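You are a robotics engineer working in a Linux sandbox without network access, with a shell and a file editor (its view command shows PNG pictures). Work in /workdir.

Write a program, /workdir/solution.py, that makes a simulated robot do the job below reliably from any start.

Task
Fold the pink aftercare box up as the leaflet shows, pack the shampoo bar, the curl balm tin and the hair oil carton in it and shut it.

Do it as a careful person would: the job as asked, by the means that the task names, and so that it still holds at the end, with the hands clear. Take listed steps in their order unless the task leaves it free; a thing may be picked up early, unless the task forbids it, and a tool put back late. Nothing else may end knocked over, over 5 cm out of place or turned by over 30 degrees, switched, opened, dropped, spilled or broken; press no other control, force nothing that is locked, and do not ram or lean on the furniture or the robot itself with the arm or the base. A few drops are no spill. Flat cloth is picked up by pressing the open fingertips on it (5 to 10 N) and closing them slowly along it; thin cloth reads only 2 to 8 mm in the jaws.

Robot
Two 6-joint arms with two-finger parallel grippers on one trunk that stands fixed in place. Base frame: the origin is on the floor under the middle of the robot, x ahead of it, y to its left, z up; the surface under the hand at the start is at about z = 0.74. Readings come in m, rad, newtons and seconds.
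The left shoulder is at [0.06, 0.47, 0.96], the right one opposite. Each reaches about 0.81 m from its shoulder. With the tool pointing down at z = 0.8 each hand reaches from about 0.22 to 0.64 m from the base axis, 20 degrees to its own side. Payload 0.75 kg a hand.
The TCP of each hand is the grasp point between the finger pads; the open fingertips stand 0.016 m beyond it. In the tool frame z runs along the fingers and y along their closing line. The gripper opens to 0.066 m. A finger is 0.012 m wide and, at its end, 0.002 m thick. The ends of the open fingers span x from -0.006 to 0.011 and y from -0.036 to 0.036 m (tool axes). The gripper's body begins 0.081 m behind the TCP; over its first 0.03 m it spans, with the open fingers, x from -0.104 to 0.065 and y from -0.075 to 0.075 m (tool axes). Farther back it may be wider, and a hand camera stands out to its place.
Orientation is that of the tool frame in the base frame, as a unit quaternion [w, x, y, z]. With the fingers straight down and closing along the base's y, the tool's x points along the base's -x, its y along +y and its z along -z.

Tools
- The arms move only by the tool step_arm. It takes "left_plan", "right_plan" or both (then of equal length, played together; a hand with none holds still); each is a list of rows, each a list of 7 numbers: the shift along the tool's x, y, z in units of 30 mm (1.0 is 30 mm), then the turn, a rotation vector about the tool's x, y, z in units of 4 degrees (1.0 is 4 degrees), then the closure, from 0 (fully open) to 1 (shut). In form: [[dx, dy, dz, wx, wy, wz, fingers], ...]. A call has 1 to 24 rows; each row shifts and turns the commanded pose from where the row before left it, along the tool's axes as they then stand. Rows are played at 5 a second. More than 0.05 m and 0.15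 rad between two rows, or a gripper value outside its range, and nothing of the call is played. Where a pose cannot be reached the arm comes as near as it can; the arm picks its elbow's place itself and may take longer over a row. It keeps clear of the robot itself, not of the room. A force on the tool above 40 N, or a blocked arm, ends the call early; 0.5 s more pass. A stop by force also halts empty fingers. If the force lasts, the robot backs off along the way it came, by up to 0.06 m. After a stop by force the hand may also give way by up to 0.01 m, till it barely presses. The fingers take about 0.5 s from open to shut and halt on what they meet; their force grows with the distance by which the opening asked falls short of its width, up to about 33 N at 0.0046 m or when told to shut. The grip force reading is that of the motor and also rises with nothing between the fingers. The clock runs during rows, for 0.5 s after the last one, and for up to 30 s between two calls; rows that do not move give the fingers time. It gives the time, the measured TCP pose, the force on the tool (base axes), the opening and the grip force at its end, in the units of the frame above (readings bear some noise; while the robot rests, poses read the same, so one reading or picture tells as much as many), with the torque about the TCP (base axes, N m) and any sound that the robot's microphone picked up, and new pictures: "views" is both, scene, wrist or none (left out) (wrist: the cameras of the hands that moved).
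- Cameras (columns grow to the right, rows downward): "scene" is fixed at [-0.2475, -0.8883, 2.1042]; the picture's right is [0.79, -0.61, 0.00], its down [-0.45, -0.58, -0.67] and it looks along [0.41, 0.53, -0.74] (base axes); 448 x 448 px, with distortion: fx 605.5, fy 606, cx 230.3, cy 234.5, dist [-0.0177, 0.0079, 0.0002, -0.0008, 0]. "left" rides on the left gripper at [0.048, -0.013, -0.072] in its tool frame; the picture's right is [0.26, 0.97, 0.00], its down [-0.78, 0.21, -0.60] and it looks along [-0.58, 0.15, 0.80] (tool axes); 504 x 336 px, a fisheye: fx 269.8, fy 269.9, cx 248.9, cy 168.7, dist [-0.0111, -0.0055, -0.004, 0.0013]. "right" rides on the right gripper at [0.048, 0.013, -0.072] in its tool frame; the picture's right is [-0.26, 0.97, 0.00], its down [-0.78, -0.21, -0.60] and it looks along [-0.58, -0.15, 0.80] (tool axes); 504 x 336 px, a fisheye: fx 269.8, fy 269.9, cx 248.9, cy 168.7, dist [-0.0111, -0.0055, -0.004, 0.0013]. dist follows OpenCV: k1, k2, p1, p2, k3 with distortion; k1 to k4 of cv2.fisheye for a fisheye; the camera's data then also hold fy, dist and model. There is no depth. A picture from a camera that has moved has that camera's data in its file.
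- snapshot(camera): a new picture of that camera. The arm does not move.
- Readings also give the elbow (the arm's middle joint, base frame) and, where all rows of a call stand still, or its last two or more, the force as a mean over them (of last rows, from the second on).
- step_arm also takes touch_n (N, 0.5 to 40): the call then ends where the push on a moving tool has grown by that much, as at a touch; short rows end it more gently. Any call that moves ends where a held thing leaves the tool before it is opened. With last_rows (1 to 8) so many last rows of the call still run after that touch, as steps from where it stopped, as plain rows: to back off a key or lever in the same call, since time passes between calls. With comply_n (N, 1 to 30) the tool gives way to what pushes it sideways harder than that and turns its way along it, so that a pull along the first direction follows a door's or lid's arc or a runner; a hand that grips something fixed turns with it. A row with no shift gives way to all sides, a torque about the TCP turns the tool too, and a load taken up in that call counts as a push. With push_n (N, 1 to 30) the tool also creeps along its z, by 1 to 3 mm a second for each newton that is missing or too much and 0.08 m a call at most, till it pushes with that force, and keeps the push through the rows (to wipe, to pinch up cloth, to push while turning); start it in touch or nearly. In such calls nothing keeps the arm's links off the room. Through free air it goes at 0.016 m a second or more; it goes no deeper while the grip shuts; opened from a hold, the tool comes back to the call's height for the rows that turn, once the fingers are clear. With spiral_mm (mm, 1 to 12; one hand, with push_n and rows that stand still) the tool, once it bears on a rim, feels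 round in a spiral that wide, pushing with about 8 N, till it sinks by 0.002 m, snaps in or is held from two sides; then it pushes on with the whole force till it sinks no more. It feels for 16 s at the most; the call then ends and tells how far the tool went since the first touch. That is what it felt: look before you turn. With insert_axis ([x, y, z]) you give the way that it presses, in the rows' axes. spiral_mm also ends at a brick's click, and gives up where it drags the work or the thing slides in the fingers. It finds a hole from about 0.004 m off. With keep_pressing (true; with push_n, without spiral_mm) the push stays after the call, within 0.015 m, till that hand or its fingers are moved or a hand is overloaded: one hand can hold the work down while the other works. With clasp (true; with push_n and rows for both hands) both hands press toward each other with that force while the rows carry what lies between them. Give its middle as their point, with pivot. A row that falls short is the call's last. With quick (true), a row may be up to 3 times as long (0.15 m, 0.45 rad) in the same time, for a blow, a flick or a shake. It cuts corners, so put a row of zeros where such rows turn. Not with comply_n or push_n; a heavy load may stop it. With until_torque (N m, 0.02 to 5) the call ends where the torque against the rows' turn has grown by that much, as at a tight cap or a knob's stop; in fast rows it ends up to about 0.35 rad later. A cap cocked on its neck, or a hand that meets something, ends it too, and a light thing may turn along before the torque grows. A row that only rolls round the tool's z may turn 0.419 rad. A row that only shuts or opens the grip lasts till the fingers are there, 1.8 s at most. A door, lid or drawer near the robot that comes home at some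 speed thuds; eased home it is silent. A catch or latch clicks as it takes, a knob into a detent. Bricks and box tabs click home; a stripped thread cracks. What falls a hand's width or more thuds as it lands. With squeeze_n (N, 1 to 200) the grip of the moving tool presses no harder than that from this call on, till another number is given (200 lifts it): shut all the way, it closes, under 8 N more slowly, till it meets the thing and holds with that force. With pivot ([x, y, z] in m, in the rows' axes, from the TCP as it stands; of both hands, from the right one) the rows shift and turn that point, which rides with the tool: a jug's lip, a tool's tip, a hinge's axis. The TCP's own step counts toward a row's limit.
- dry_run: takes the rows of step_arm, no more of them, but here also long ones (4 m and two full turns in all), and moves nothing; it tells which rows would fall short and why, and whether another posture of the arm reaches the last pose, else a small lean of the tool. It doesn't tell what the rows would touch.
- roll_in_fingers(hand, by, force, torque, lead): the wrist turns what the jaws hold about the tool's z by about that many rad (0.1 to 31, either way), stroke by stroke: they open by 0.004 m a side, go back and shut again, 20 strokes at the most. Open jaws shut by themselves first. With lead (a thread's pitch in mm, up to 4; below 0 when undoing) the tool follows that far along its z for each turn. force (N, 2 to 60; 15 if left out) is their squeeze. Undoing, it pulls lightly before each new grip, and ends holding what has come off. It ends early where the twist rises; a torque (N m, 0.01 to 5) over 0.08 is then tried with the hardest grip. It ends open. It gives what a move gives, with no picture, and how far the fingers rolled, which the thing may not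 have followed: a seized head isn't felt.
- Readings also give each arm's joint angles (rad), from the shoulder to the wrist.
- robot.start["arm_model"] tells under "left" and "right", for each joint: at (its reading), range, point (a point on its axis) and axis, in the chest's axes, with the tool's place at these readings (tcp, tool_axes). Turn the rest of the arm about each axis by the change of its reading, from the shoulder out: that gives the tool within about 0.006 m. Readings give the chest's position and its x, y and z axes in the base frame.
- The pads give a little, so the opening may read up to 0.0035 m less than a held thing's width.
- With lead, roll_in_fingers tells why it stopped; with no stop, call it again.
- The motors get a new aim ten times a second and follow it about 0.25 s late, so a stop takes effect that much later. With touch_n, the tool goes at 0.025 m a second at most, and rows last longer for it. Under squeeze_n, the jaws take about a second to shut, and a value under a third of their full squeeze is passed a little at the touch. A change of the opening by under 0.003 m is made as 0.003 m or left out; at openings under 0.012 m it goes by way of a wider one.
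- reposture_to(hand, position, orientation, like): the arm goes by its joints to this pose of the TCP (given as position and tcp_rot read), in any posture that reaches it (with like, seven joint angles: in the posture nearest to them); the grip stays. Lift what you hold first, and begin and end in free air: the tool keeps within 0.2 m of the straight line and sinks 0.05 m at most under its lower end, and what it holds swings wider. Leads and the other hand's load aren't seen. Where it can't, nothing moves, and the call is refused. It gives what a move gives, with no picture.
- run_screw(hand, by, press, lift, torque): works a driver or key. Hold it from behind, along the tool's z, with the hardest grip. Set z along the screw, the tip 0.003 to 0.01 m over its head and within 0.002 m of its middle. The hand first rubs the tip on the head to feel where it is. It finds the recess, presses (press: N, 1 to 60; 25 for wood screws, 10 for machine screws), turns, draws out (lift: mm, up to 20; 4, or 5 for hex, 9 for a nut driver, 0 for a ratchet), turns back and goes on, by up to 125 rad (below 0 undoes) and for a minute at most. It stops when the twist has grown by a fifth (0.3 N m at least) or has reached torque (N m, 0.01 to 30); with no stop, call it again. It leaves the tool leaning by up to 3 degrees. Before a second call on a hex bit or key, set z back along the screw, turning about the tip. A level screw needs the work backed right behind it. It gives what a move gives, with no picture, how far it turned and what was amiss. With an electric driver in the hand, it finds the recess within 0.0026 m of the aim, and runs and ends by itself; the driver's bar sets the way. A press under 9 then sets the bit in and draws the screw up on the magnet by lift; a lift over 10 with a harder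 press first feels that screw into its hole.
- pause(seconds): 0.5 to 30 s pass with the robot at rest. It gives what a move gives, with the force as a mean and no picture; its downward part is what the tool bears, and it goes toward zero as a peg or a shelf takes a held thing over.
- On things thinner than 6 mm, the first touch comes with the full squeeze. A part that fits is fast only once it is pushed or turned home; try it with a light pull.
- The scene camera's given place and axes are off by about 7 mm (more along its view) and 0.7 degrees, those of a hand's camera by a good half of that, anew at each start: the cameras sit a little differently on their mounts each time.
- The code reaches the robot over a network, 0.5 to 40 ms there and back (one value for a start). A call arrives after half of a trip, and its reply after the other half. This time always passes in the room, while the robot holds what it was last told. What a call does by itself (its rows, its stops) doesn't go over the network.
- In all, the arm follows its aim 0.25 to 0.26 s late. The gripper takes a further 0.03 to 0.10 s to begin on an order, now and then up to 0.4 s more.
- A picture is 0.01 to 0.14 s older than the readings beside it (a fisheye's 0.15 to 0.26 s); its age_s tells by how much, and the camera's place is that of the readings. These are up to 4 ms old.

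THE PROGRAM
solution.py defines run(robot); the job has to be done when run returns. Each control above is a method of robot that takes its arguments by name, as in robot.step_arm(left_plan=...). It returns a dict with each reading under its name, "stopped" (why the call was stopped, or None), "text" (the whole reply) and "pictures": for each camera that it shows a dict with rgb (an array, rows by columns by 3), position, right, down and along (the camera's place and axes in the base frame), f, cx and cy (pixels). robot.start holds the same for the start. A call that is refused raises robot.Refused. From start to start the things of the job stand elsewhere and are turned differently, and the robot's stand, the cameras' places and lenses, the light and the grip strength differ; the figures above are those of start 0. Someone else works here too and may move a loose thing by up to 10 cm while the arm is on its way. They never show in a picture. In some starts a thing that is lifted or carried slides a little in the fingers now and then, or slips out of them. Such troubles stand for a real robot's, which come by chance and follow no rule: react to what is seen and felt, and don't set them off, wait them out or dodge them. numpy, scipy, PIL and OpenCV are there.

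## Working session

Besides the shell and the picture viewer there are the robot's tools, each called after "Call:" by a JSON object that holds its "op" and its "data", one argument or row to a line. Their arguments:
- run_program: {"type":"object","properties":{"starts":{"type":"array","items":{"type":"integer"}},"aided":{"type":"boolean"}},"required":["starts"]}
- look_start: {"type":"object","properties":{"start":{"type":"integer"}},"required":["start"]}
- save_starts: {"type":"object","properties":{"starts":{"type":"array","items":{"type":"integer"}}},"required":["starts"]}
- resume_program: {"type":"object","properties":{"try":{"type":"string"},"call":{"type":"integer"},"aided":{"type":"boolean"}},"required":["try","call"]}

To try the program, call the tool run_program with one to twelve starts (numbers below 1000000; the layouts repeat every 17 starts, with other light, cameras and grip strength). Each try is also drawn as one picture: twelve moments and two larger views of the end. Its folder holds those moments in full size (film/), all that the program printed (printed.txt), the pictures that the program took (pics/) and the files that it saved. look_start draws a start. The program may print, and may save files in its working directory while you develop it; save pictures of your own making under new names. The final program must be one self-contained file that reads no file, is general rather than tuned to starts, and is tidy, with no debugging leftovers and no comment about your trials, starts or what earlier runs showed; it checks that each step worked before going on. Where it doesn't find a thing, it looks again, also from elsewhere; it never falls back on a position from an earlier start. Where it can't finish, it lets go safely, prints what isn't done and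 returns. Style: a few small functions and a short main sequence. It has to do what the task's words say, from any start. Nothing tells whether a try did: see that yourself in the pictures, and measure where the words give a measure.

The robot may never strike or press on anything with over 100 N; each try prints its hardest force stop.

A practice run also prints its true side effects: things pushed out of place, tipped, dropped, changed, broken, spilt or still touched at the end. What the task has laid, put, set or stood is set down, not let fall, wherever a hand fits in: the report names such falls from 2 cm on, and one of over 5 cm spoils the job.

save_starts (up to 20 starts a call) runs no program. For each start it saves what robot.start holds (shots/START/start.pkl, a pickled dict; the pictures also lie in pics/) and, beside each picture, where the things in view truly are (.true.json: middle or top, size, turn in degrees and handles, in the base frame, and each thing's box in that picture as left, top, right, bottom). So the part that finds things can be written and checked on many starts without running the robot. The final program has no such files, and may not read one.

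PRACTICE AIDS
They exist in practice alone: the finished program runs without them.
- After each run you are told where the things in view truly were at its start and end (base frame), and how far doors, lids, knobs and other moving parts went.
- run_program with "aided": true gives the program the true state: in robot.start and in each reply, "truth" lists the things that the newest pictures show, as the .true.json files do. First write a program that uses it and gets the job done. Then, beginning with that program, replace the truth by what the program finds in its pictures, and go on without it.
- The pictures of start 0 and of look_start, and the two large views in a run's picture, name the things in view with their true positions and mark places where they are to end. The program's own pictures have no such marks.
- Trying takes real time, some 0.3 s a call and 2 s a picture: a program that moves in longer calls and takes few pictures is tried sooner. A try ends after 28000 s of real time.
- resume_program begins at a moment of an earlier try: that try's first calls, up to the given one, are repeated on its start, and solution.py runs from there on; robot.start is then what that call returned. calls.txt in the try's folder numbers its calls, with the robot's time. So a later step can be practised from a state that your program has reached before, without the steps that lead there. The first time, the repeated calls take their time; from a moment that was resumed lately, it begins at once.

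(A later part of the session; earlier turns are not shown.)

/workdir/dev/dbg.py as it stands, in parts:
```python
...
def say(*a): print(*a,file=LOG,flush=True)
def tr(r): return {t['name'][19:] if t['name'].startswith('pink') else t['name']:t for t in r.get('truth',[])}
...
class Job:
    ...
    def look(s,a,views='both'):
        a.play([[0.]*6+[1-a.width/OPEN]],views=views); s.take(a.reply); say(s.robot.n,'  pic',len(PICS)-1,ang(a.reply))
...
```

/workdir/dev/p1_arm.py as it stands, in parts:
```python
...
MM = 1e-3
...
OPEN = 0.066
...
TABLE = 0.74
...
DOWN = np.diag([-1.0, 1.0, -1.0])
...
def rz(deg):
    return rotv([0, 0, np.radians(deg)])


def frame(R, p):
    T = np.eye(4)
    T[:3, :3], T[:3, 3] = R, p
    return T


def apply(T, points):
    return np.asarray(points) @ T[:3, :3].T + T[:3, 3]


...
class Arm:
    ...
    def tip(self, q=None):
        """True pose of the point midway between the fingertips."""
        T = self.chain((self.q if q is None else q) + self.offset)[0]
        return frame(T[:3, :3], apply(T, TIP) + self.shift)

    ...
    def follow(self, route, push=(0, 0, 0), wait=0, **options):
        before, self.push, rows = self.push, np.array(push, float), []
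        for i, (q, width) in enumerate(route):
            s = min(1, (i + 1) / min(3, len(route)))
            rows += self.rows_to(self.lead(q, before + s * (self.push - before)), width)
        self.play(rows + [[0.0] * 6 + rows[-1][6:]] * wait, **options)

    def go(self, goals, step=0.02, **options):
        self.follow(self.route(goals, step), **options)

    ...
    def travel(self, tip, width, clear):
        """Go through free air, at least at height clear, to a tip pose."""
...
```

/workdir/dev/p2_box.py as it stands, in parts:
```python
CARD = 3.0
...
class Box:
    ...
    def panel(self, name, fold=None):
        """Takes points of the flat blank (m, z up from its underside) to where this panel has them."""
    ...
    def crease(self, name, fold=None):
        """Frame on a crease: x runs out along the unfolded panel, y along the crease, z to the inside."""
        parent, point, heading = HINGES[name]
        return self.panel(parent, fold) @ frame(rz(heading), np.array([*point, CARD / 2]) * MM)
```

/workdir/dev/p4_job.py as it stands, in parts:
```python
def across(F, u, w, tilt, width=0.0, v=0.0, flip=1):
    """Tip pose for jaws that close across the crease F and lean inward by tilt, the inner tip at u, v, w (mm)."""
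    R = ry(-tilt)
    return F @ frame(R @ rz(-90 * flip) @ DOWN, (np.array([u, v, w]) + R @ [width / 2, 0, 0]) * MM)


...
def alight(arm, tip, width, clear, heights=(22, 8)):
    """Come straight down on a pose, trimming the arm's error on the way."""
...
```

```bash
cd /workdir/dev; cat p1_arm.py p2_box.py p4_job.py dbg.py mk.sh lg
```

```text
"""Folds the pink mailer box, packs the three goods and shuts the lid."""
import cv2
import numpy as np
from scipy.spatial.transform import Rotation

MM = 1e-3
JOINTS = [0, 1, 3, 4, 5, 6]
OPEN = 0.066
ELBOW_MIN = 0.55
TABLE = 0.74
TIP = np.array([3.4, 0.0, 15.65]) * MM
DOWN = np.diag([-1.0, 1.0, -1.0])


def rotv(v):
    return cv2.Rodrigues(np.asarray(v, float))[0]


def logr(R):
    return Rotation.from_matrix(R).as_rotvec()


def rx(deg):
    return rotv([np.radians(deg), 0, 0])


def ry(deg):
    return rotv([0, np.radians(deg), 0])


def rz(deg):
    return rotv([0, 0, np.radians(deg)])


def frame(R, p):
    T = np.eye(4)
    T[:3, :3], T[:3, 3] = R, p
    return T


def apply(T, points):
    return np.asarray(points) @ T[:3, :3].T + T[:3, 3]


def blend(A, B, s):
    R = A[:3, :3] @ rotv(s * logr(A[:3, :3].T @ B[:3, :3]))
    return frame(R, (1 - s) * A[:3, 3] + s * B[:3, 3])


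def gap(A, B):
    return np.linalg.norm(A[:3, 3] - B[:3, 3]), np.linalg.norm(logr(A[:3, :3].T @ B[:3, :3]))


class Mishap(Exception):
    """A step did not go as planned."""


class Arm:
    """One arm: its kinematics, its calibration and what its motors were last told."""

    STIFFNESS = np.array([62, 290, 220, 40, 85, 12])
    SAG = np.array([0, 23, 20, 45, 45, 0]) * 1e-3
    DRAG = np.array([2, 2, 2, 2, 2, 0]) * 1e-3
    LOAD_DRAG = np.array([0, 12, 11, 30, 30, 0]) * 1e-3

    def __init__(self, robot, name):
        self.robot, self.name = robot, name
        model = robot.start["arm_model"][name]
        chest = np.array(robot.start["chest position"])
        self.at = np.array(model["at"])[JOINTS]
        self.range = np.array(model["range"])[JOINTS]
        self.points = np.array(model["point"])[JOINTS] + chest
        axes = np.array(model["axis"])[JOINTS]
        self.axes = axes / np.linalg.norm(axes, axis=1, keepdims=True)
        self.home = frame(Rotation.from_matrix(np.array(model["tool_axes"]).T).as_matrix(), model["tcp"] + chest)
        reach = self.points[4] - self.points[0]
        self.heading = np.arctan2(reach[1], reach[0])
        self.offset, self.shift = np.zeros(6), np.zeros(3)
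        self.read(robot.start)
        self.width = min(self.opening, OPEN)
        self.forget()

    def forget(self):
        self.aim, self.told = self.q.copy(), self.q.copy()
        self.bias, self.way, self.push = np.zeros(6), np.zeros(6), np.zeros(3)

    def chain(self, q):
        T, points, axes = np.eye(4), [], []
        for point, axis, angle in zip(self.points, self.axes, q - self.at):
            points.append(apply(T, point))
            axes.append(T[:3, :3] @ axis)
            R = rotv(axis * angle)
            T = T @ frame(R, point - R @ point)
        return T @ self.home, np.array(points), np.array(axes)

    def tip(self, q=None):
        """True pose of the point midway between the fingertips."""
        T = self.chain((self.q if q is None else q) + self.offset)[0]
        return frame(T[:3, :3], apply(T, TIP) + self.shift)

    def solve(self, tip, q):
        """Joint readings near q that put the fingertips at a true pose, and by how much they miss it."""
        goal = apply(tip, -TIP) - self.shift
        for _ in range(60):
            now, points, axes = self.chain(q + self.offset)
            miss = np.r_[goal - now[:3, 3], 0.2 * logr(tip[:3, :3] @ now[:3, :3].T)]
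            if np.abs(miss).max() < 2e-5:
                break
            J = np.r_[np.cross(axes, now[:3, 3] - points).T, 0.2 * axes.T]
            step = J.T @ np.linalg.solve(J @ J.T + 2e-5 * np.eye(6), miss)
            q = q + step * min(1, 0.3 / np.abs(step).max())
            q = np.clip(q, self.range[:, 0] + 0.05, self.range[:, 1] - 0.05)
            q[2] = max(q[2], ELBOW_MIN)
        return q, np.linalg.norm(miss)

    def read(self, reply):
        q = np.array(reply[self.name + "_joint angles"])[JOINTS]
        tcp, points, axes = self.chain(q)
        J = np.cross(axes, tcp[:3, 3] - points).T
        miss = reply[self.name + "_position"] - tcp[:3, 3]
        self.q = q + J.T @ np.linalg.solve(J @ J.T + 0.02 * np.eye(3), miss)
        self.force = np.array(reply[self.name + "_ft_force"])
        self.opening = reply[self.name + "_width"]
        self.reply = reply

    def lead(self, q, push):
        """Motor aim that holds the joints at q against sag and friction while the fingertips push."""
        tcp, points, axes = self.chain(q)
        masses = ((points[2], 2, 0.5), (points[4], 4, 0.5), (apply(tcp, [0, 0, -0.1]), 6, 1.0))
        load = sum(m * (np.arange(6) < n) * np.cross(axes, points - p)[:, 2] for p, n, m in masses)
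        self.way = np.clip(self.way + (q - self.aim) / 3e-3, -1, 1)
        if push[2] < 0:
            self.way[1:3] = 1, 0
        self.aim = q
        effort = np.cross(axes, apply(tcp, TIP) - points) @ push / self.STIFFNESS
        return q + self.way * (self.DRAG + self.LOAD_DRAG * np.abs(load)) - self.SAG * load + self.bias + effort

    def rows_to(self, told, width):
        start, rows = self.told, []
        length, turn = gap(self.chain(start)[0], self.chain(told)[0])
        n = int(max(length / 0.045, turn / 0.135)) + 1
        for s in np.arange(1, n + 1) / n:
            A, self.told = self.chain(self.told)[0], start + s * (told - start)
            step = np.linalg.inv(A) @ self.chain(self.told)[0]
            row = (*step[:3, 3] / 0.03, *np.degrees(logr(step[:3, :3])) / 4, np.clip(1 - width / OPEN, 0, 1))
            rows.append([float(v) for v in row])
        self.width = width
        return rows

    def play(self, rows, **options):
        for i in range(0, len(rows), 24):
            self.read(self.robot.step_arm(**{self.name + "_plan": rows[i:i + 24]}, **options))
            if self.reply["stopped"]:
                self.forget()
                raise Mishap(self.reply["stopped"])

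    def route(self, goals, step):
        """Joint angles and jaw openings, row by row, through (tip pose, opening) goals."""
        route, q, width = [], self.aim, self.width
        for goal, new_width in goals:
            start = self.tip(q)
            length, turn = gap(start, goal)
            n = int(max(length / step, turn / min(5 * step, 0.12))) + 1
            for s in np.arange(1, n + 1) / n:
                q, miss = self.solve(blend(start, goal, s), q)
                route.append((q, width + s * (new_width - width)))
            if miss > 4 * MM:
                raise Mishap("the %s hand does not reach" % self.name)
            width = new_width
        return route

    def follow(self, route, push=(0, 0, 0), wait=0, **options):
        before, self.push, rows = self.push, np.array(push, float), []
        for i, (q, width) in enumerate(route):
            s = min(1, (i + 1) / min(3, len(route)))
            rows += self.rows_to(self.lead(q, before + s * (self.push - before)), width)
        self.play(rows + [[0.0] * 6 + rows[-1][6:]] * wait, **options)

    def go(self, goals, step=0.02, **options):
        self.follow(self.route(goals, step), **options)

    def grip(self, width, squeeze=200, wait=4):
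        self.follow([(self.aim, width)], self.push, wait, squeeze_n=squeeze)

    def trim(self):
        """Take the miss of the last free move into account in the next ones."""
        self.bias = np.clip(self.bias + 0.8 * (self.aim - self.q), -0.012, 0.012)

    def press(self, newtons):
        """Push down where the fingertips stand, correcting by the force that is felt."""
        push = np.array([0.0, 0.0, -newtons])
        for _ in range(3):
            self.follow([(self.aim, self.width)], push, wait=3)
            if abs(self.force[2] - newtons) < 3:
                break
            push[2] = np.clip(push[2] + 0.8 * (self.force[2] - newtons), -newtons - 10, -1)

    def posture(self, tips):
        """Joint angles, elbow up and wrist unflipped, for a run of tip poses; None where it is out of reach."""
        away = tips[0][:2, 3] - self.points[0][:2]
        waist = self.at[0] + self.axes[0][2] * (np.arctan2(away[1], away[0]) - self.heading)
        for roll in (0.0, 2.0, -2.0):
            q, run = np.array([waist, 0.4, 1.5, 0.0, 1.2, roll]), []
            for tip in tips:
                q, miss = self.solve(tip, q)
                if miss > MM or q[4] < 0.1:
                    break
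                run.append(q)
            else:
                return np.array(run)
        return None

    def travel(self, tip, width, clear):
        """Go through free air, at least at height clear, to a tip pose."""
        self.bias = np.zeros(6)
        lifted = [T.copy() for T in (self.tip(self.aim), tip)]
        for T in lifted:
            T[2, 3] = max(T[2, 3], clear)
        run = self.posture(lifted[::-1][:1] + [tip])
        if run is None:
            raise Mishap("the %s hand does not reach" % self.name)
        route = self.route([(lifted[0], self.width)], 0.035)
        start = route[-1][0]
        n = int(np.abs((run[0] - start) / [0.06, 0.06, 0.08, 0.12, 0.12, 0.13]).max()) + 1
        route += [(start + s * (run[0] - start), width) for s in np.arange(1, n + 1) / n]
        n = int(gap(lifted[1], tip)[0] / 0.03) + 1
        route += [(self.solve(blend(lifted[1], tip, s), run[0])[0], width) for s in np.arange(1, n + 1) / n]
        self.follow(route, squeeze_n=200)

    def resync(self):
        """Tell the motors an absolute pose, so that what they were told is known again."""
        self.forget()
        self.told = self.lead(self.q, self.push)
        T = self.chain(self.told)[0]
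        x, y, z, w = Rotation.from_matrix(T[:3, :3]).as_quat()
        self.read(self.robot.reposture_to(hand=self.name, position=T[:3, 3].tolist(), orientation=[w, x, y, z]))


CARD = 3.0
HINGES = {  # panel: parent, a point of its crease on the flat blank (mm), the direction in which it runs out
    "right side": ("base", (81.5, 0), 0),
    "left side": ("base", (-81.5, 0), 180),
    "right front ear": ("right side", (81.5, -73.2), -90),
    "right back ear": ("right side", (81.5, 73.2), 90),
    "left front ear": ("left side", (-81.5, -73.2), -90),
    "left back ear": ("left side", (-81.5, 73.2), 90),
    "front wall": ("base", (0, -76.5), -90),
    "wall top": ("front wall", (0, -125.7), -90),
    "inner wall": ("wall top", (0, -132.6), -90),
    "back wall": ("base", (0, 76.5), 90),
    "lid": ("back wall", (0, 125.7), 90),
    "right lid wing": ("lid", (77, 197), 0),
    "left lid wing": ("lid", (-77, 197), 180),
    "lid flap": ("lid", (0, 268.6), 90),
}


class Box:
    """Where the blank lies and how far each crease is folded (degrees)."""

    def __init__(self, x, y, yaw):
        self.x, self.y, self.yaw = x, y, yaw
        self.fold = dict.fromkeys(HINGES, 0.0)

    def panel(self, name, fold=None):
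        """Takes points of the flat blank (m, z up from its underside) to where this panel has them."""
        if name == "base":
            return frame(rz(self.yaw), [self.x, self.y, TABLE])
        parent, point, heading = HINGES[name]
        point = np.array([*point, CARD / 2]) * MM
        R = rz(heading) @ ry(-{**self.fold, **(fold or {})}[name]) @ rz(-heading)
        return self.panel(parent, fold) @ frame(R, point - R @ point)

    def crease(self, name, fold=None):
        """Frame on a crease: x runs out along the unfolded panel, y along the crease, z to the inside."""
        parent, point, heading = HINGES[name]
        return self.panel(parent, fold) @ frame(rz(heading), np.array([*point, CARD / 2]) * MM)


def across(F, u, w, tilt, width=0.0, v=0.0, flip=1):
    """Tip pose for jaws that close across the crease F and lean inward by tilt, the inner tip at u, v, w (mm)."""
    R = ry(-tilt)
    return F @ frame(R @ rz(-90 * flip) @ DOWN, (np.array([u, v, w]) + R @ [width / 2, 0, 0]) * MM)


def raised(T, height):
    return frame(np.eye(3), [0, 0, height]) @ T


def alight(arm, tip, width, clear, heights=(22, 8)):
    """Come straight down on a pose, trimming the arm's error on the way."""
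    arm.travel(raised(tip, 60 * MM), width, clear)
    for height in heights:
        arm.go([(raised(tip, height * MM), width)], 0.015)
        arm.trim()
    arm.go([(tip, width)], 0.004)


def lever(arm, F, inside, edge, tilt, final, v=0.0, flip=1):
    """Stand one fingertip inside a crease, catch the flap's edge with the other and lean the hand over."""
    width = min(66, inside + edge + 7)

    def pose(lean, opening, lift=0.0):
        return across(F, -inside, CARD / 2 + lift, lean, opening, v, flip)

    alight(arm, pose(-2.3, width), width * MM, TABLE + 0.09)
    arm.press(15)
    arm.grip((inside + edge - 8) * MM, 7, wait=6)
    caught = arm.opening / MM
    log("caught", arm)
    leans = np.linspace(0, tilt, 5)[1:]
    widths = np.linspace(caught, final, 5)[1:]
    arm.go([(pose(a, b), max(b - 8, 0) * MM) for a, b in zip(leans, widths)], 0.024, push=arm.push, wait=2)
    log("leaned", arm)
    return pose


def withdraw(arm, pose, tilt):
    arm.go([(pose(tilt, 62, 3), 62 * MM)], 0.008, squeeze_n=200, wait=1)
    out = pose(tilt, 62) @ frame(np.eye(3), [0, 0, -0.035])
    arm.go([(raised(out, 0.02), OPEN), (pose(0, 66, 90), OPEN)], 0.025)


def fold_side(job, name):
    arm = job.left
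    flip = 1 if name == "right side" else -1
    for _ in range(6):
        angle = job.box.fold[name]
        if angle > 72:
            return
        edge = 49.3 * np.cos(np.radians(angle)) + CARD / 2 * np.sin(np.radians(angle))
        if angle < 3:
            inside, tilt, final = 8, 30, 55
        elif angle < 24:
            inside, tilt, final = 10, 50, 50
        else:
            inside, tilt, final = 59 - edge, 48, 22
        pose = lever(arm, job.box.crease(name), inside, edge, tilt, final, 0, flip)
        if final < 30:
            arm.go([(pose(tilt, 8), 0.0)], 0.004, push=arm.push, wait=4, squeeze_n=15)
            log("shut", arm)
        withdraw(arm, pose, tilt)
        job.look(arm)


def fold_ear(job, name):
    arm = job.left
    side = HINGES[name][0]
    up = 1 if (side == "right side") == ("back" in name) else -1

    def pose(angle, height, flip, lean=86):
        F = job.box.crease(name, {side: lean})
        R = ry(-angle) @ rx(90 * up) @ rz(-90) @ rz(90 * flip) @ DOWN
        R = ry(-angle) @ rx(90 * up) @ rz(90 - 90 * flip) @ DOWN
        return F @ frame(R, ry(-angle) @ [42 * MM, -up * height * MM, 0])

    angles = np.linspace(0, 162, 10)
    runs = {flip: arm.posture([pose(a, 30, flip) for a in angles]) for flip in (1, -1)}
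    flip = min((f for f in runs if runs[f] is not None), key=lambda f: np.abs(runs[f][:, 5]).max())
    alight(arm, pose(0, 30, flip), 40 * MM, TABLE + 0.09, heights=(30,))
    arm.grip(0, 15, wait=6)
    log("pinched", arm)
    for k in (3, 6, 9):
        arm.go([(pose(a, 30, flip), 0) for a in angles[k - 2:k + 1]], 0.024)
        log("turned", arm)
    arm.go([(pose(angles[-2], 30, flip), 0), (pose(angles[-3], 30, flip), 0), (pose(110, 30, flip), 0)], 0.024)
    arm.go([(pose(100, 30, flip), 0.03), (pose(100, 70, flip), 0.03)], 0.01, squeeze_n=200)
    job.look(arm)

import pickle,os
np.set_printoptions(precision=4, suppress=True, linewidth=200)
CAL={(7, 'left'):[1.0, 0.38, 0.01, -4.06, 1.55, 1.48, 4.8, 2.78, 1.48, -0.13, -0.22, -0.3, 4.3, -4.05, 1.0],
(7, 'right'):[0.94, -0.08, 0.43, -3.37, 0.92, -1.33, -3.8, 3.13, 2.87, 0.01, 0.01, -0.09, 4.12, 4.42, -1.79]}
LOG=open('log.txt','w'); PICS=[]; J=None
SHORT={n:''.join(w[0] for w in n.split())+(n.split()[-1][1] if n in('lid','left side','right side') else '') for n in HINGES}
def say(*a): print(*a,file=LOG,flush=True)
def tr(r): return {t['name'][19:] if t['name'].startswith('pink') else t['name']:t for t in r.get('truth',[])}
def ang(r):
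    T=tr(r); o=[]
    if '' in T: t=T['']; o.append('(%d %d %d y%.0f t%.0f)'%(*np.round((np.array(t['centre'])-[0,0,.741])/MM),t['yaw'],t['tilt']))
    return ' '.join(o+['%s:%.0f'%(SHORT[n],T[n]['now']) for n in HINGES if n in T and abs(T[n]['now'])>.9])
def log(tag,a):
    B=np.linalg.inv(J.box.panel('base')); T=B@a.tip(); A=B@a.tip(a.aim)
    say(J.robot.n,a.name[0],tag,(T[:3,3]/MM).round().astype(int),'e',((T-A)[:3,3]/MM).round(1),'w',round(a.opening/MM,1),'g',a.reply[a.name+'_gripper_force'],'F',(B[:3,:3]@a.force).round().astype(int),ang(a.reply))
class Count:
    def __init__(s,r): s.r=r; s.n=int(os.environ.get('N0',0))+N0; s.start=r.start; s.Refused=r.Refused
    def __getattr__(s,k):
        def f(**kw):
            s.n+=1; r=getattr(s.r,k)(**kw)
            if r.get('stopped'): say(s.n,'STOP',r['stopped'])
            for key in r:
                if 'sound' in key or 'hear' in key or 'micro' in key: say(s.n,key,r[key])
            if r.get('pictures'): PICS.append(r); pickle.dump(PICS,open('log.pkl','wb'))
            return r
        return f
class Job:
    def __init__(s,robot):
        global J; J=s
        s.robot=robot=Count(robot); s.left,s.right=Arm(robot,'left'),Arm(robot,'right')
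        for a in (s.left,s.right):
            a.offset=np.radians(CAL[7,a.name][:6]); a.shift=np.array(CAL[7,a.name][12:])*MM; a.resync()
        s.box=Box(0,0,0); s.take(robot.start)
    def take(s,r):
        T=tr(r)
        if '' in T: s.box.x,s.box.y,s.box.yaw=*T['']['centre'][:2],T['']['yaw']
        for n in HINGES:
            if n in T: s.box.fold[n]=T[n]['now']
    def look(s,a,views='both'):
        a.play([[0.]*6+[1-a.width/OPEN]],views=views); s.take(a.reply); say(s.robot.n,'  pic',len(PICS)-1,ang(a.reply))
def at(job,p,R=np.eye(3)): return job.box.panel('base')@frame(R@DOWN,np.array(p,float)*MM)
#!/bin/sh
cd /workdir/dev; cat p1_arm.py p2_box.py p4_job.py dbg.py - > ../solution.py; python3 -m py_compile ../solution.py
cat $(ls -d /workdir/runs/* | tail -1)/log.txt
```

```bash
cd /workdir; cat runs/014_start7/log.txt; cat runs/014_start7/calls.txt | head -60; ls runs/014_start7 runs/014_start7/film runs/014_start7/pics; tail -20 solution.py; cat dev/film.py
```

```text
10 l caught [103   1   1] e [-2.1  1.  -1. ] w 57.3 g 9.0 F [-1  1 17] (381 65 0 y5 t0)
11 l leaned [95  0 15] e [-1.8  0.2 -1.7] w 47.5 g 0.0 F [-1  0 20] (382 65 0 y5 t0) rsi:5
14   pic 0 (381 65 1 y5 t0) rsi:5
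20 l caught [102   1   1] e [-2.   0.8 -0.9] w 57.5 g 6.1 F [ 3 -3 16] (382 65 0 y5 t0) rsi:5
21 l leaned [92  1 22] e [ 4.4  0.6 -0.4] w 45.2 g 8.5 F [ 4 -2 16] (377 66 0 y5 t0) rsi:56
24   pic 1 (376 66 1 y5 t0) rsi:27
30 l caught [98 -1  1] e [-2.2 -0.9 -0.8] w 55.4 g 6.2 F [ 1 -1 17] (379 66 0 y5 t0) rsi:27
31 l leaned [72 -2  8] e [-2.  -1.8 -3. ] w 11.8 g 0.1 F [ 0 -3 14] (379 66 0 y5 t0) rsi:132
32 l shut [71 -1  7] e [ 0.7 -1.4  0.7] w 9.0 g 15.3 F [-5  5 24] (378 67 0 y5 t0) rsi:140 rfe:-11 rbe:-11
35   pic 2 (410 69 153 y3 t61) rsi:72 bw:-2
43 l caught [-104   -2    5] e [ 1.8 -2.4  3.4] w 49.6 g 0.0 F [ 0  1 19] (221 57 56 y5 t43) rsi:52 rfe:1 rbe:2 fw:2 bw:4 li:13
44 l leaned [-101   -1   13] e [-3.8 -0.6 -4. ] w 47.0 g 0.2 F [-2  1  7] (224 58 56 y6 t37) rsi:56 fw:1
47   pic 3 (225 58 56 y7 t37) rsi:56 fw:1
55 l caught [-97  -6  98] e [ 8.3 -6.4 96.5] w 49.1 g 0.1 F [ 3 -3 10] (197 45 94 y-1 t0) rsi:58 lfe:1
56 l leaned [-100   -2  108] e [-2.8 -2.  91.6] w 46.8 g 0.2 F [-2  5 10] (196 46 93 y-1 t0) rsi:58 lfe:1
59   pic 4 (235 47 53 y6 t34) rsi:58 lfe:1
67 l caught [-99  -3  96] e [ 6.8 -3.2 94.2] w 50.5 g 0.8 F [ 0 -2  6] (247 47 93 y5 t0) rsi:58 lfe:1
68 l leaned [-94  -1 108] e [ 3.3 -0.9 91.4] w 46.9 g 0.1 F [-2  6 11] (247 48 93 y4 t0) rsi:58 lfe:1
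71   pic 5 (236 47 53 y6 t34) rsi:58 lfe:1
79 l caught [-102   -2   96] e [ 3.8 -2.2 94.1] w 50.8 g 0.8 F [1 0 4] (249 48 91 y5 t2) rsi:58 lsi:-2 lfe:1
80 l leaned [-97  -1 108] e [ 0.1 -0.8 91.5] w 46.9 g 0.1 F [-3  4  9] (249 48 93 y4 t1) rsi:58 lfe:1
83   pic 6 (239 49 51 y6 t33) rsi:58 lsi:-1 lfe:1
91 l caught [-97  -4  96] e [ 8.3 -4.2 94.6] w 49.7 g 0.9 F [ 1 -4  5] (252 48 84 y4 t7) rsi:58 lsi:-2 lfe:1
92 l leaned [-94  -1 108] e [ 2.9 -1.2 91.4] w 46.1 g 0.0 F [-2  5  9] (252 49 91 y4 t2) rsi:58 lsi:-1 lfe:1
95   pic 7 (245 48 50 y6 t32) rsi:57 lfe:1
103 l caught [-97  -3  97] e [ 8.2 -3.2 94.9] w 49.7 g 1.5 F [ 3 -4  5] (245 48 49 y6 t32) rsi:57 lfe:1
104 l leaned [-91  -1 108] e [ 6.4 -1.4 90.8] w 46.1 g 0.1 F [-2  4  6] (247 48 49 y6 t31) rsi:57 lfe:1
107   pic 8 (250 48 48 y6 t31) rsi:57 lfe:1
1 0.7 s reposture_to
2 1.4 s reposture_to
3 4.0 s step_arm
4 7.7 s step_arm
5 8.8 s step_arm
6 9.5 s step_arm
7 10.4 s step_arm
8 11.7 s step_arm
9 13.0 s step_arm
10 19.7 s step_arm
11 22.2 s step_arm
12 23.1 s step_arm
13 25.2 s step_arm
14 25.9 s step_arm
15 27.1 s step_arm
16 28.2 s step_arm
17 29.0 s step_arm
18 29.9 s step_arm
19 31.2 s step_arm
20 37.9 s step_arm
21 40.6 s step_arm
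22 41.7 s step_arm
23 44.2 s step_arm
24 44.9 s step_arm
25 46.1 s step_arm
26 47.4 s step_arm
27 48.1 s step_arm
28 49.0 s step_arm
29 50.3 s step_arm
30 57.0 s step_arm
31 60.4 s step_arm
32 62.1 s step_arm
33 63.6 s step_arm
34 66.0 s step_arm
35 66.7 s step_arm
36 69.4 s step_arm
37 70.5 s step_arm
38 71.2 s step_arm
39 72.1 s step_arm
40 73.4 s step_arm
41 74.7 s step_arm
42 76.0 s step_arm
43 78.9 s step_arm
44 81.5 s step_arm
45 82.3 s step_arm
46 84.5 s step_arm
47 85.2 s step_arm
48 87.7 s step_arm
49 88.4 s step_arm
50 89.1 s step_arm
51 89.8 s step_arm
52 90.5 s step_arm
53 91.2 s step_arm
54 92.5 s step_arm
55 94.8 s step_arm
56 97.4 s step_arm
57 98.3 s step_arm
58 100.4 s step_arm
59 101.1 s step_arm
60 102.2 s step_arm
runs/014_start7:
calls.txt
film
film.png
log.pkl
log.txt
pics
printed.txt
solution.py

runs/014_start7/film:
00_0s.png
01_20s.png
02_31s.png
03_45s.png
04_62s.png
05_79s.png
06_85s.png
07_101s.png
08_118s.png
09_134s.png
10_151s.png
11_168s.png

runs/014_start7/pics:
000_left.json
000_left.png
000_right.json
000_right.png
000_scene.json
000_scene.png
018_left.json
018_left.png
018_scene.json
018_scene.png
031_left.json
031_left.png
031_scene.json
031_scene.png
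045_left.json
045_left.png
045_scene.json
045_scene.png
060_left.json
060_left.png
060_scene.json
060_scene.png
074_left.json
074_left.png
074_scene.json
074_scene.png
088_left.json
088_left.png
088_scene.json
088_scene.png
102_left.json
102_left.png
102_scene.json
102_scene.png
116_left.json
116_left.png
116_scene.json
116_scene.png
129_left.json
129_left.png
129_scene.json
129_scene.png
    def __init__(s,robot):
        global J; J=s
        s.robot=robot=Count(robot); s.left,s.right=Arm(robot,'left'),Arm(robot,'right')
        for a in (s.left,s.right):
            a.offset=np.radians(CAL[7,a.name][:6]); a.shift=np.array(CAL[7,a.name][12:])*MM; a.resync()
        s.box=Box(0,0,0); s.take(robot.start)
    def take(s,r):
        T=tr(r)
        if '' in T: s.box.x,s.box.y,s.box.yaw=*T['']['centre'][:2],T['']['yaw']
        for n in HINGES:
            if n in T: s.box.fold[n]=T[n]['now']
    def look(s,a,views='both'):
        a.play([[0.]*6+[1-a.width/OPEN]],views=views); s.take(a.reply); say(s.robot.n,'  pic',len(PICS)-1,ang(a.reply))
def at(job,p,R=np.eye(3)): return job.box.panel('base')@frame(R@DOWN,np.array(p,float)*MM)
N0=0
def run(robot):
    job=Job(robot)
    job.right.travel(frame(rz(60)@DOWN,[.33,-.28,.92]),OPEN,.9)
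    fold_side(job,'right side'); fold_side(job,'left side')
    for n in ('right front ear','left front ear','right back ear','left back ear'): fold_ear(job,n)
import sys
from u import *
# usage: film.py run [crop]  : sheet of the logged pictures
d=sorted(glob.glob('/workdir/runs/*'))[-1] if len(sys.argv)<2 or sys.argv[1]=='-' else glob.glob('/workdir/runs/'+sys.argv[1]+'*')[-1]
L=pickle.load(open(d+'/log.pkl','rb')); ims=[]
sel=[int(a) for a in sys.argv[2:]] or range(len(L))
for i in sel:
    for c,p in L[i]['pictures'].items():
        if c=='scene':
            t=[t for t in L[i].get('truth',[]) if t['name']=='pink aftercare box']
            uv=proj(p,np.array(t[0]['centre'] if t else [.38,.1,.74])+[0,0,.04]); r=.2*p['f']/np.linalg.norm(p['position']-[.38,.1,.74])
            im=Image.fromarray(p['rgb']).resize((504,336),Image.LANCZOS,box=tuple(np.clip([uv[0]-r*1.2,uv[1]-r*.8,uv[0]+r*1.2,uv[1]+r*.8],0,448)))
        else: im=Image.fromarray(np.rot90(p['rgb'],2))
        im=np.array(im); cv2.putText(im,str(i),(5,20),0,.7,(0,255,0),2); ims.append(im)
sheet(ims,3 if len(ims)<10 else 4)
```

View /workdir/start0/pics/000_scene.png

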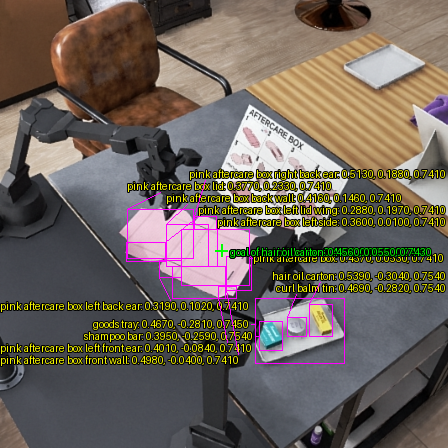

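```bash
cd /workdir/dev; python3 film.py 014 1 2; cat u.py
```

```text
import json, numpy as np, cv2, glob, os, pickle
from PIL import Image
from scipy.spatial.transform import Rotation as Rot
np.set_printoptions(precision=4,suppress=True,linewidth=200)
def load(path):
    p=json.load(open(path[:-4]+'.json'))
    p={k:(np.array(v) if isinstance(v,list) else v) for k,v in p.items()}
    p['rgb']=np.array(Image.open(path).convert('RGB'))
    return p
def camR(p):
    R=np.c_[p['right'],p['down'],p['along']]; U,_,V=np.linalg.svd(R); return U@V
def projc(p,c):
    c=np.asarray(c,float); k=p['dist']
    if p['model']=='fisheye':
        r=np.hypot(c[...,0],c[...,1])+1e-12; t=np.arctan2(r,c[...,2]); t2=t*t
        s=t*(1+t2*(k[0]+t2*(k[1]+t2*(k[2]+t2*k[3]))))/r
        x,y=c[...,0]*s,c[...,1]*s
    else:
        x,y=c[...,0]/c[...,2],c[...,1]/c[...,2]; r2=x*x+y*y; s=1+r2*(k[0]+r2*(k[1]+r2*k[4]))
        x,y=x*s+2*k[2]*x*y+k[3]*(r2+2*x*x), y*s+k[2]*(r2+2*y*y)+2*k[3]*x*y
    return np.stack([p['f']*x+p['cx'],p['fy']*y+p['cy']],-1)
def proj(p,X): return projc(p,(np.asarray(X)-p['position'])@camR(p))
def rz(a): return Rot.from_euler('z',a,degrees=True).as_matrix()
def ry(a): return Rot.from_euler('y',a,degrees=True).as_matrix()
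def rx(a): return Rot.from_euler('x',a,degrees=True).as_matrix()
def truth(s):
    th={}
    for c in ['scene','left','right']:
        for t in json.load(open(f'/workdir/shots/{s}/pics/000_{c}.true.json'))['things']: th[t['name'].replace('pink aftercare ','')]=t
    return th
def rectify(p,c,yaw,xr,yr,res,z=0.743):
    xs=np.arange(xr[1],xr[0],-res); ys=np.arange(yr[1],yr[0],-res)
    X,Y=np.meshgrid(xs,ys,indexing='ij')
    P=np.stack([X,Y,0*X],-1)@rz(yaw).T+[c[0],c[1],z]
    uv=proj(p,P).astype(np.float32)
    return cv2.remap(p['rgb'],uv[...,0],uv[...,1],cv2.INTER_CUBIC)
def sheet(ims,cols,path='/tmp/a.png'):
    ims=[Image.fromarray(i) if isinstance(i,np.ndarray) else i for i in ims]
    w=max(i.width for i in ims); h=max(i.height for i in ims)
    W=Image.new('RGB',(w*cols,h*((len(ims)+cols-1)//cols)))
    for k,i in enumerate(ims): W.paste(i,(w*(k%cols),h*(k//cols)))
    W.save(path)
```

View /tmp/a.png

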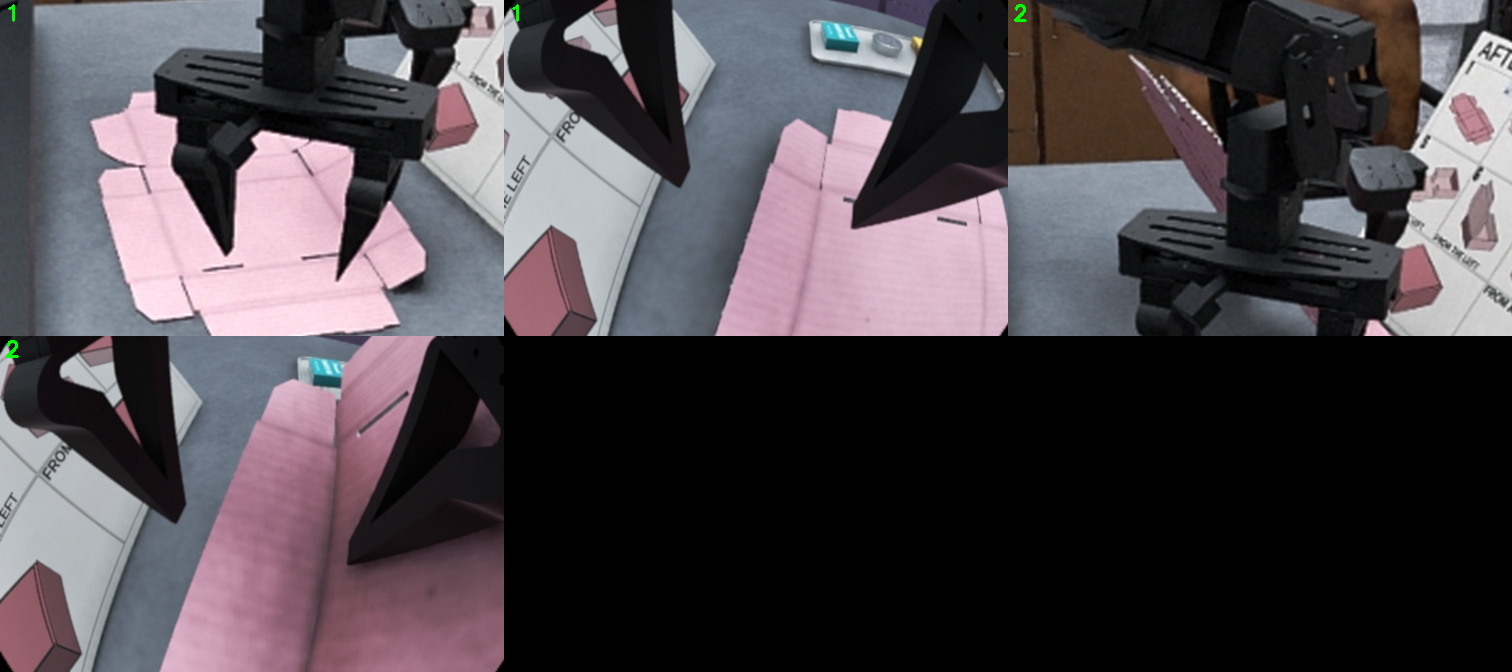

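```bash
cd /workdir/dev; ./mk.sh <<'E'
N0=0
def run(robot):
    job=Job(robot); a=job.left
    job.right.travel(frame(rz(60)@DOWN,[.33,-.28,.92]),OPEN,.9)
    F=job.box.crease('right side')
    first=True
    for tilt in (6,48):
      pose=lambda lift: across(F,-70,CARD/2+lift,tilt,40)
      for N in (6,10,14,18,22,26,30):
        if first: alight(a,pose(0),.04,TABLE+.09); first=False
        else: a.go([(pose(8),.04)],.01); a.go([(pose(0),.04)],.004)
        a.follow([(a.aim,a.width)],(0,0,-N),wait=4)
        B=np.linalg.inv(job.box.panel('base'))@a.tip()
        say('tilt',tilt,'N',N,'inner z %.2f'%(apply(B,[0,0,0])[2]/MM-abs(B[2,1])*a.opening/2/MM),'F',a.force.round(1),tr(a.reply)['']['centre'])
        a.go([(pose(12),.04)],.004,wait=1)
        t=tr(a.reply)['']
        say('    lifted',t['centre'],t['tilt'])
        if t['centre'][2]>.744:
            job.look(a)
            say('STUCK at call',job.robot.n); return
E
```

```text
(no output)
```

Call:
{"op": "run_program", "data": {
  "starts": [7],
  "aided": true
}}

```text
start 7: the program ran to its end; ended at 63 s after 50 calls; force stops 0; side effects: care is still touched; picture: runs/015_start7/film.png
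truly, at the start (base frame, m): pink aftercare box middle [0.379, 0.065, 0.741], turned 5.0 degrees; shampoo bar middle [0.49, -0.268, 0.754], turned 107.0 degrees; pink aftercare box inside top [0.379, 0.067, 0.743], turned 5.0 degrees; curl balm tin middle [0.414, -0.286, 0.754], turned 95.0 degrees; hair oil carton middle [0.343, -0.302, 0.754], turned 100.0 degrees; pink aftercare box left side middle [0.273, 0.056, 0.741], turned to -0.0 degrees (shut 90.0, open 0.0); pink aftercare box back wall middle [0.37, 0.166, 0.741], turned to -0.0 degrees (shut 90.0, open 0.0); pink aftercare box left back ear middle [0.265, 0.156, 0.741], turned to 0.0 degrees (shut 90.0, open 0.0); pink aftercare box front wall middle [0.388, -0.036, 0.741], turned to -0.0 degrees (shut 90.0, open 0.0); pink aftercare box right side middle [0.485, 0.075, 0.741], turned to -0.0 degrees (shut 90.0, open 0.0); pink aftercare box left front ear middle [0.283, -0.046, 0.741], turned to -0.0 degrees (shut 90.0, open 0.0); pink aftercare box wall top middle [0.391, -0.064, 0.741], turned to -0.0 degrees (shut 90.0, open 0.0); pink aftercare box right back ear middle [0.476, 0.175, 0.741], turned to 0.0 degrees (shut 90.0, open 0.0); goods tray middle [0.417, -0.285, 0.745], turned 103.0 degrees; pink aftercare box inner wall middle [0.393, -0.091, 0.741], turned to 0.0 degrees (shut 90.0, open 0.0); pink aftercare box right front ear middle [0.494, -0.028, 0.741], turned to -0.0 degrees (shut 90.0, open 0.0)
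truly, at the end (base frame, m): pink aftercare box middle [0.368, 0.079, 0.749], turned 5.0 degrees; shampoo bar middle [0.49, -0.268, 0.754], turned 107.0 degrees; pink aftercare box inside top [0.368, 0.08, 0.751], turned 5.0 degrees; curl balm tin middle [0.414, -0.286, 0.754], turned 95.0 degrees; hair oil carton middle [0.343, -0.302, 0.754], turned 100.0 degrees; pink aftercare box right side middle [0.473, 0.089, 0.743], turned to 0.3 degrees (shut 90.0, open 0.0); pink aftercare box front wall middle [0.377, -0.022, 0.75], turned to 0.0 degrees (shut 90.0, open 0.0); pink aftercare box wall top middle [0.38, -0.05, 0.75], turned to 0.0 degrees (shut 90.0, open 0.0); pink aftercare box back wall middle [0.358, 0.179, 0.749], turned to -0.0 degrees (shut 90.0, open 0.0); pink aftercare box right front ear middle [0.483, -0.013, 0.744], turned to 0.1 degrees (shut 90.0, open 0.0); pink aftercare box left side middle [0.262, 0.069, 0.756], turned to 0.0 degrees (shut 90.0, open 0.0); pink aftercare box inner wall middle [0.382, -0.077, 0.75], turned to -0.0 degrees (shut 90.0, open 0.0); pink aftercare box right back ear middle [0.464, 0.189, 0.743], turned to 0.5 degrees (shut 90.0, open 0.0); pink aftercare box left front ear middle [0.272, -0.033, 0.756], turned to 0.0 degrees (shut 90.0, open 0.0); pink aftercare box left back ear middle [0.253, 0.169, 0.755], turned to 0.0 degrees (shut 90.0, open 0.0); goods tray middle [0.417, -0.285, 0.745], turned 103.0 degrees
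truly, parts that move: pink aftercare box left side turns from 90 (shut) to 0 (open) degrees: -0 at the start, -0 to -0 on the way, 0 at the end; pink aftercare box back wall turns from 90 (shut) to 0 (open) degrees: -0 at the start, -0 to -0 on the way, -0 at the end; pink aftercare box left back ear turns from 90 (shut) to 0 (open) degrees: 0 at the start, 0 to 0 on the way, 0 at the end; pink aftercare box front wall turns from 90 (shut) to 0 (open) degrees: -0 at the start, -0 to -0 on the way, 0 at the end; pink aftercare box right side turns from 90 (shut) to 0 (open) degrees: -0 at the start, -0 to 0.3 on the way, 0.3 at the end; pink aftercare box left front ear turns from 90 (shut) to 0 (open) degrees: -0 at the start, -0 to -0 on the way, 0 at the end; pink aftercare box wall top turns from 90 (shut) to 0 (open) degrees: -0 at the start, -0 to -0 on the way, 0 at the end; pink aftercare box right back ear turns from 90 (shut) to 0 (open) degrees: 0 at the start, 0 to 0.5 on the way, 0.5 at the end
```

```bash
cd /workdir/dev; ./lg
```

```text
tilt 6 N 6 inner z 3.09 F [-0.4 -0.7 11.1] [0.379, 0.065, 0.741]
    lifted [0.378, 0.067, 0.742] 0
tilt 6 N 10 inner z 2.95 F [-1.6  1.4 15.4] [0.378, 0.067, 0.741]
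    lifted [0.377, 0.068, 0.742] 0
tilt 6 N 14 inner z 2.65 F [-1.3  1.9 18.2] [0.377, 0.068, 0.741]
    lifted [0.377, 0.069, 0.742] 0
tilt 6 N 18 inner z 2.82 F [ 4.4 -4.4 19.4] [0.377, 0.069, 0.741]
    lifted [0.375, 0.071, 0.742] 0
tilt 6 N 22 inner z 2.75 F [ 4.4 -5.8 23.9] [0.375, 0.071, 0.741]
    lifted [0.373, 0.073, 0.742] 0
tilt 6 N 26 inner z 2.76 F [ 2.4 -4.3 29. ] [0.373, 0.073, 0.741]
    lifted [0.371, 0.075, 0.742] 0
tilt 6 N 30 inner z 2.75 F [ 0.3  0.2 34.3] [0.371, 0.075, 0.741]
    lifted [0.37, 0.076, 0.742] 0
tilt 48 N 6 inner z 4.45 F [-2.3  1.9 10.8] [0.37, 0.076, 0.741]
    lifted [0.37, 0.077, 0.742] 0
tilt 48 N 10 inner z 4.23 F [ 0.1  2.2 15.5] [0.37, 0.077, 0.741]
    lifted [0.369, 0.077, 0.742] 0
tilt 48 N 14 inner z 4.02 F [-0.8  2.1 18. ] [0.369, 0.077, 0.741]
    lifted [0.369, 0.078, 0.742] 0
tilt 48 N 18 inner z 3.97 F [ 2.9 -3.5 20.4] [0.369, 0.078, 0.741]
    lifted [0.368, 0.079, 0.749] 3
50   pic 0 (368 79 8 y5 t3)
STUCK at call 50
```

```bash
cd /workdir/dev
./mk.sh <<'E'
N0=50
def run(robot):
    job=Job(robot); a=job.left
    F=job.box.crease('right side')
    def st(tag):
        t=tr(a.reply)['']; say(tag,t['centre'],t['tilt'],a.force.round(1)); return t['centre'][2]>.744
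    T=a.tip(); a.width=.04
    u=(np.linalg.inv(F)@T)[0,3]/MM-20*np.cos(np.radians(48))
    P=lambda tilt,lift,w=40: across(F,u,CARD/2+lift,tilt,w)
    a.go([(P(48,14),.04)],.004,wait=1); st('up')
    a.go([(P(48,4),.04)],.004,wait=1); st('low')
    for t in (35,20,6):
        a.go([(P(t,4),.04)],.01,wait=1); st('tilt %d'%t)
    a.go([(P(6,14),.04)],.004,wait=1); s=st('up')
    if s:
        a.go([(P(-8,12),.04)],.004,wait=1); st('back')
        a.go([(P(-8,30),.04)],.004,wait=1); s=st('up')
    if s: job.look(a); return
    for tilt,Ns in ((30,(10,18,26)),(40,(10,14,18,22,26)),(48,(10,14,14,14,18,18,22))):
      for N in Ns:
        a.go([(P(tilt,8),.04)],.01); a.go([(P(tilt,0),.04)],.004)
        a.follow([(a.aim,a.width)],(0,0,-N),wait=4); f=a.force[2]
        a.go([(P(tilt,12),.04)],.004,wait=1)
        if st('tilt %d N %d F %.0f'%(tilt,N,f)):
            a.go([(P(tilt,4),.04)],.004); a.go([(P(-8,8),.04)],.01); a.go([(P(-8,24),.04)],.004,wait=1)
            if st('   freed?'): return
E
```

```text
(no output)
```

Call:
{"op": "resume_program", "data": {
  "try": "015_start7",
  "call": 50,
  "aided": true
}}

```text
start 7: the program ran to its end; ended at 175 s after 77 calls; force stops 0; side effects: none; picture: runs/016_start7/film.png
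truly, at the start (base frame, m): pink aftercare box middle [0.379, 0.065, 0.741], turned 5.0 degrees; shampoo bar middle [0.49, -0.268, 0.754], turned 107.0 degrees; pink aftercare box inside top [0.379, 0.067, 0.743], turned 5.0 degrees; curl balm tin middle [0.414, -0.286, 0.754], turned 95.0 degrees; hair oil carton middle [0.343, -0.302, 0.754], turned 100.0 degrees; pink aftercare box left side middle [0.273, 0.056, 0.741], turned to -0.0 degrees (shut 90.0, open 0.0); pink aftercare box back wall middle [0.37, 0.166, 0.741], turned to -0.0 degrees (shut 90.0, open 0.0); pink aftercare box left back ear middle [0.265, 0.156, 0.741], turned to 0.0 degrees (shut 90.0, open 0.0); pink aftercare box front wall middle [0.388, -0.036, 0.741], turned to -0.0 degrees (shut 90.0, open 0.0); pink aftercare box right side middle [0.485, 0.075, 0.741], turned to -0.0 degrees (shut 90.0, open 0.0); pink aftercare box left front ear middle [0.283, -0.046, 0.741], turned to -0.0 degrees (shut 90.0, open 0.0); pink aftercare box wall top middle [0.391, -0.064, 0.741], turned to -0.0 degrees (shut 90.0, open 0.0); pink aftercare box right back ear middle [0.476, 0.175, 0.741], turned to 0.0 degrees (shut 90.0, open 0.0); goods tray middle [0.417, -0.285, 0.745], turned 103.0 degrees; pink aftercare box inner wall middle [0.393, -0.091, 0.741], turned to 0.0 degrees (shut 90.0, open 0.0); pink aftercare box right front ear middle [0.494, -0.028, 0.741], turned to -0.0 degrees (shut 90.0, open 0.0)
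truly, at the end (base frame, m): pink aftercare box middle [0.349, 0.101, 0.742], turned 5.0 degrees; shampoo bar middle [0.49, -0.268, 0.754], turned 107.0 degrees; pink aftercare box inside top [0.349, 0.103, 0.743], turned 5.0 degrees; curl balm tin middle [0.414, -0.286, 0.754], turned 95.0 degrees; hair oil carton middle [0.343, -0.302, 0.754], turned 100.0 degrees; pink aftercare box right side middle [0.455, 0.109, 0.742], turned to 1.3 degrees (shut 90.0, open 0.0); pink aftercare box right front ear middle [0.463, 0.007, 0.742], turned to 0.3 degrees (shut 90.0, open 0.0); pink aftercare box front wall middle [0.357, 0.0, 0.742], turned to 0.4 degrees (shut 90.0, open 0.0); pink aftercare box wall top middle [0.36, -0.028, 0.742], turned to -0.0 degrees (shut 90.0, open 0.0); pink aftercare box right back ear middle [0.447, 0.21, 0.742], turned to 0.7 degrees (shut 90.0, open 0.0); pink aftercare box inner wall middle [0.362, -0.055, 0.742], turned to -0.0 degrees (shut 90.0, open 0.0); pink aftercare box back wall middle [0.341, 0.202, 0.742], turned to -0.0 degrees (shut 90.0, open 0.0); pink aftercare box left side middle [0.244, 0.093, 0.742], turned to 0.1 degrees (shut 90.0, open 0.0); pink aftercare box left front ear middle [0.252, -0.01, 0.742], turned to 0.3 degrees (shut 90.0, open 0.0); pink aftercare box left back ear middle [0.236, 0.193, 0.742], turned to 0.0 degrees (shut 90.0, open 0.0); goods tray middle [0.417, -0.285, 0.745], turned 103.0 degrees
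truly, parts that move: pink aftercare box left side turns from 90 (shut) to 0 (open) degrees: -0 at the start, -0 to 0.1 on the way, 0.1 at the end; pink aftercare box back wall turns from 90 (shut) to 0 (open) degrees: -0 at the start, -0.2 to 0.3 on the way, -0 at the end; pink aftercare box left back ear turns from 90 (shut) to 0 (open) degrees: 0 at the start, 0 to 0 on the way, 0 at the end; pink aftercare box front wall turns from 90 (shut) to 0 (open) degrees: -0 at the start, -0 to 0.4 on the way, 0.4 at the end; pink aftercare box right side turns from 90 (shut) to 0 (open) degrees: -0 at the start, -0 to 1.4 on the way, 1.3 at the end; pink aftercare box left front ear turns from 90 (shut) to 0 (open) degrees: -0 at the start, -0 to 0.4 on the way, 0.3 at the end; pink aftercare box wall top turns from 90 (shut) to 0 (open) degrees: -0 at the start, -0 to -0 on the way, -0 at the end; pink aftercare box right back ear turns from 90 (shut) to 0 (open) degrees: 0 at the start, 0 to 0.7 on the way, 0.7 at the end
```

```bash
cd /workdir/dev; ./lg
```

```text
up [0.367, 0.092, 0.753] 5 [ 1.7 -4.9 -3.3]
low [0.367, 0.093, 0.742] 0 [-2.   3.6  3.5]
tilt 35 [0.366, 0.093, 0.742] 0 [ 0.5 -2.8 -2.8]
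tilt 20 [0.366, 0.093, 0.742] 0 [-3.4  4.   1.4]
tilt 6 [0.366, 0.093, 0.742] 0 [-4.6  6.3  1.4]
up [0.366, 0.093, 0.742] 0 [ 2.  -2.2 -3.7]
tilt 30 N 10 F 20 [0.366, 0.093, 0.742] 0 [ 1.1 -1.1 -3.6]
tilt 30 N 18 F 24 [0.366, 0.093, 0.742] 0 [ 0.4  1.  -4.3]
tilt 30 N 26 F 29 [0.365, 0.093, 0.742] 0 [ 1.9 -3.4 -4.2]
tilt 40 N 10 F 16 [0.364, 0.094, 0.742] 0 [ 2.3 -4.6 -3.8]
tilt 40 N 14 F 19 [0.363, 0.095, 0.742] 0 [ 2.  -2.7 -3.4]
tilt 40 N 18 F 26 [0.363, 0.095, 0.742] 0 [ 3.1 -4.8 -3.9]
tilt 40 N 22 F 26 [0.363, 0.095, 0.742] 0 [ 2.7 -5.  -3.6]
tilt 40 N 26 F 27 [0.362, 0.096, 0.742] 0 [ 0.5 -2.5 -4. ]
tilt 48 N 10 F 16 [0.362, 0.097, 0.742] 0 [ 3.6 -5.6 -4.1]
tilt 48 N 14 F 15 [0.361, 0.097, 0.742] 0 [ 1.8 -4.8 -4.1]
tilt 48 N 14 F 18 [0.36, 0.098, 0.742] 0 [ 2.2 -4.4 -4.3]
tilt 48 N 14 F 17 [0.359, 0.099, 0.742] 0 [ 2.2 -5.7 -4.8]
tilt 48 N 18 F 24 [0.358, 0.101, 0.752] 5 [ 1.9 -5.  -6. ]
   freed? [0.356, 0.101, 0.742] 0 [ 1.6 -1.5 -3.9]
tilt 48 N 18 F 22 [0.355, 0.102, 0.753] 5 [ 2.4 -5.3 -4.9]
   freed? [0.353, 0.101, 0.742] 0 [ 0.  -1.5 -2.9]
tilt 48 N 22 F 25 [0.352, 0.102, 0.754] 6 [ 2.2 -3.9 -4.2]
   freed? [0.349, 0.101, 0.742] 0 [ 3.3 -3.7 -3.5]
```

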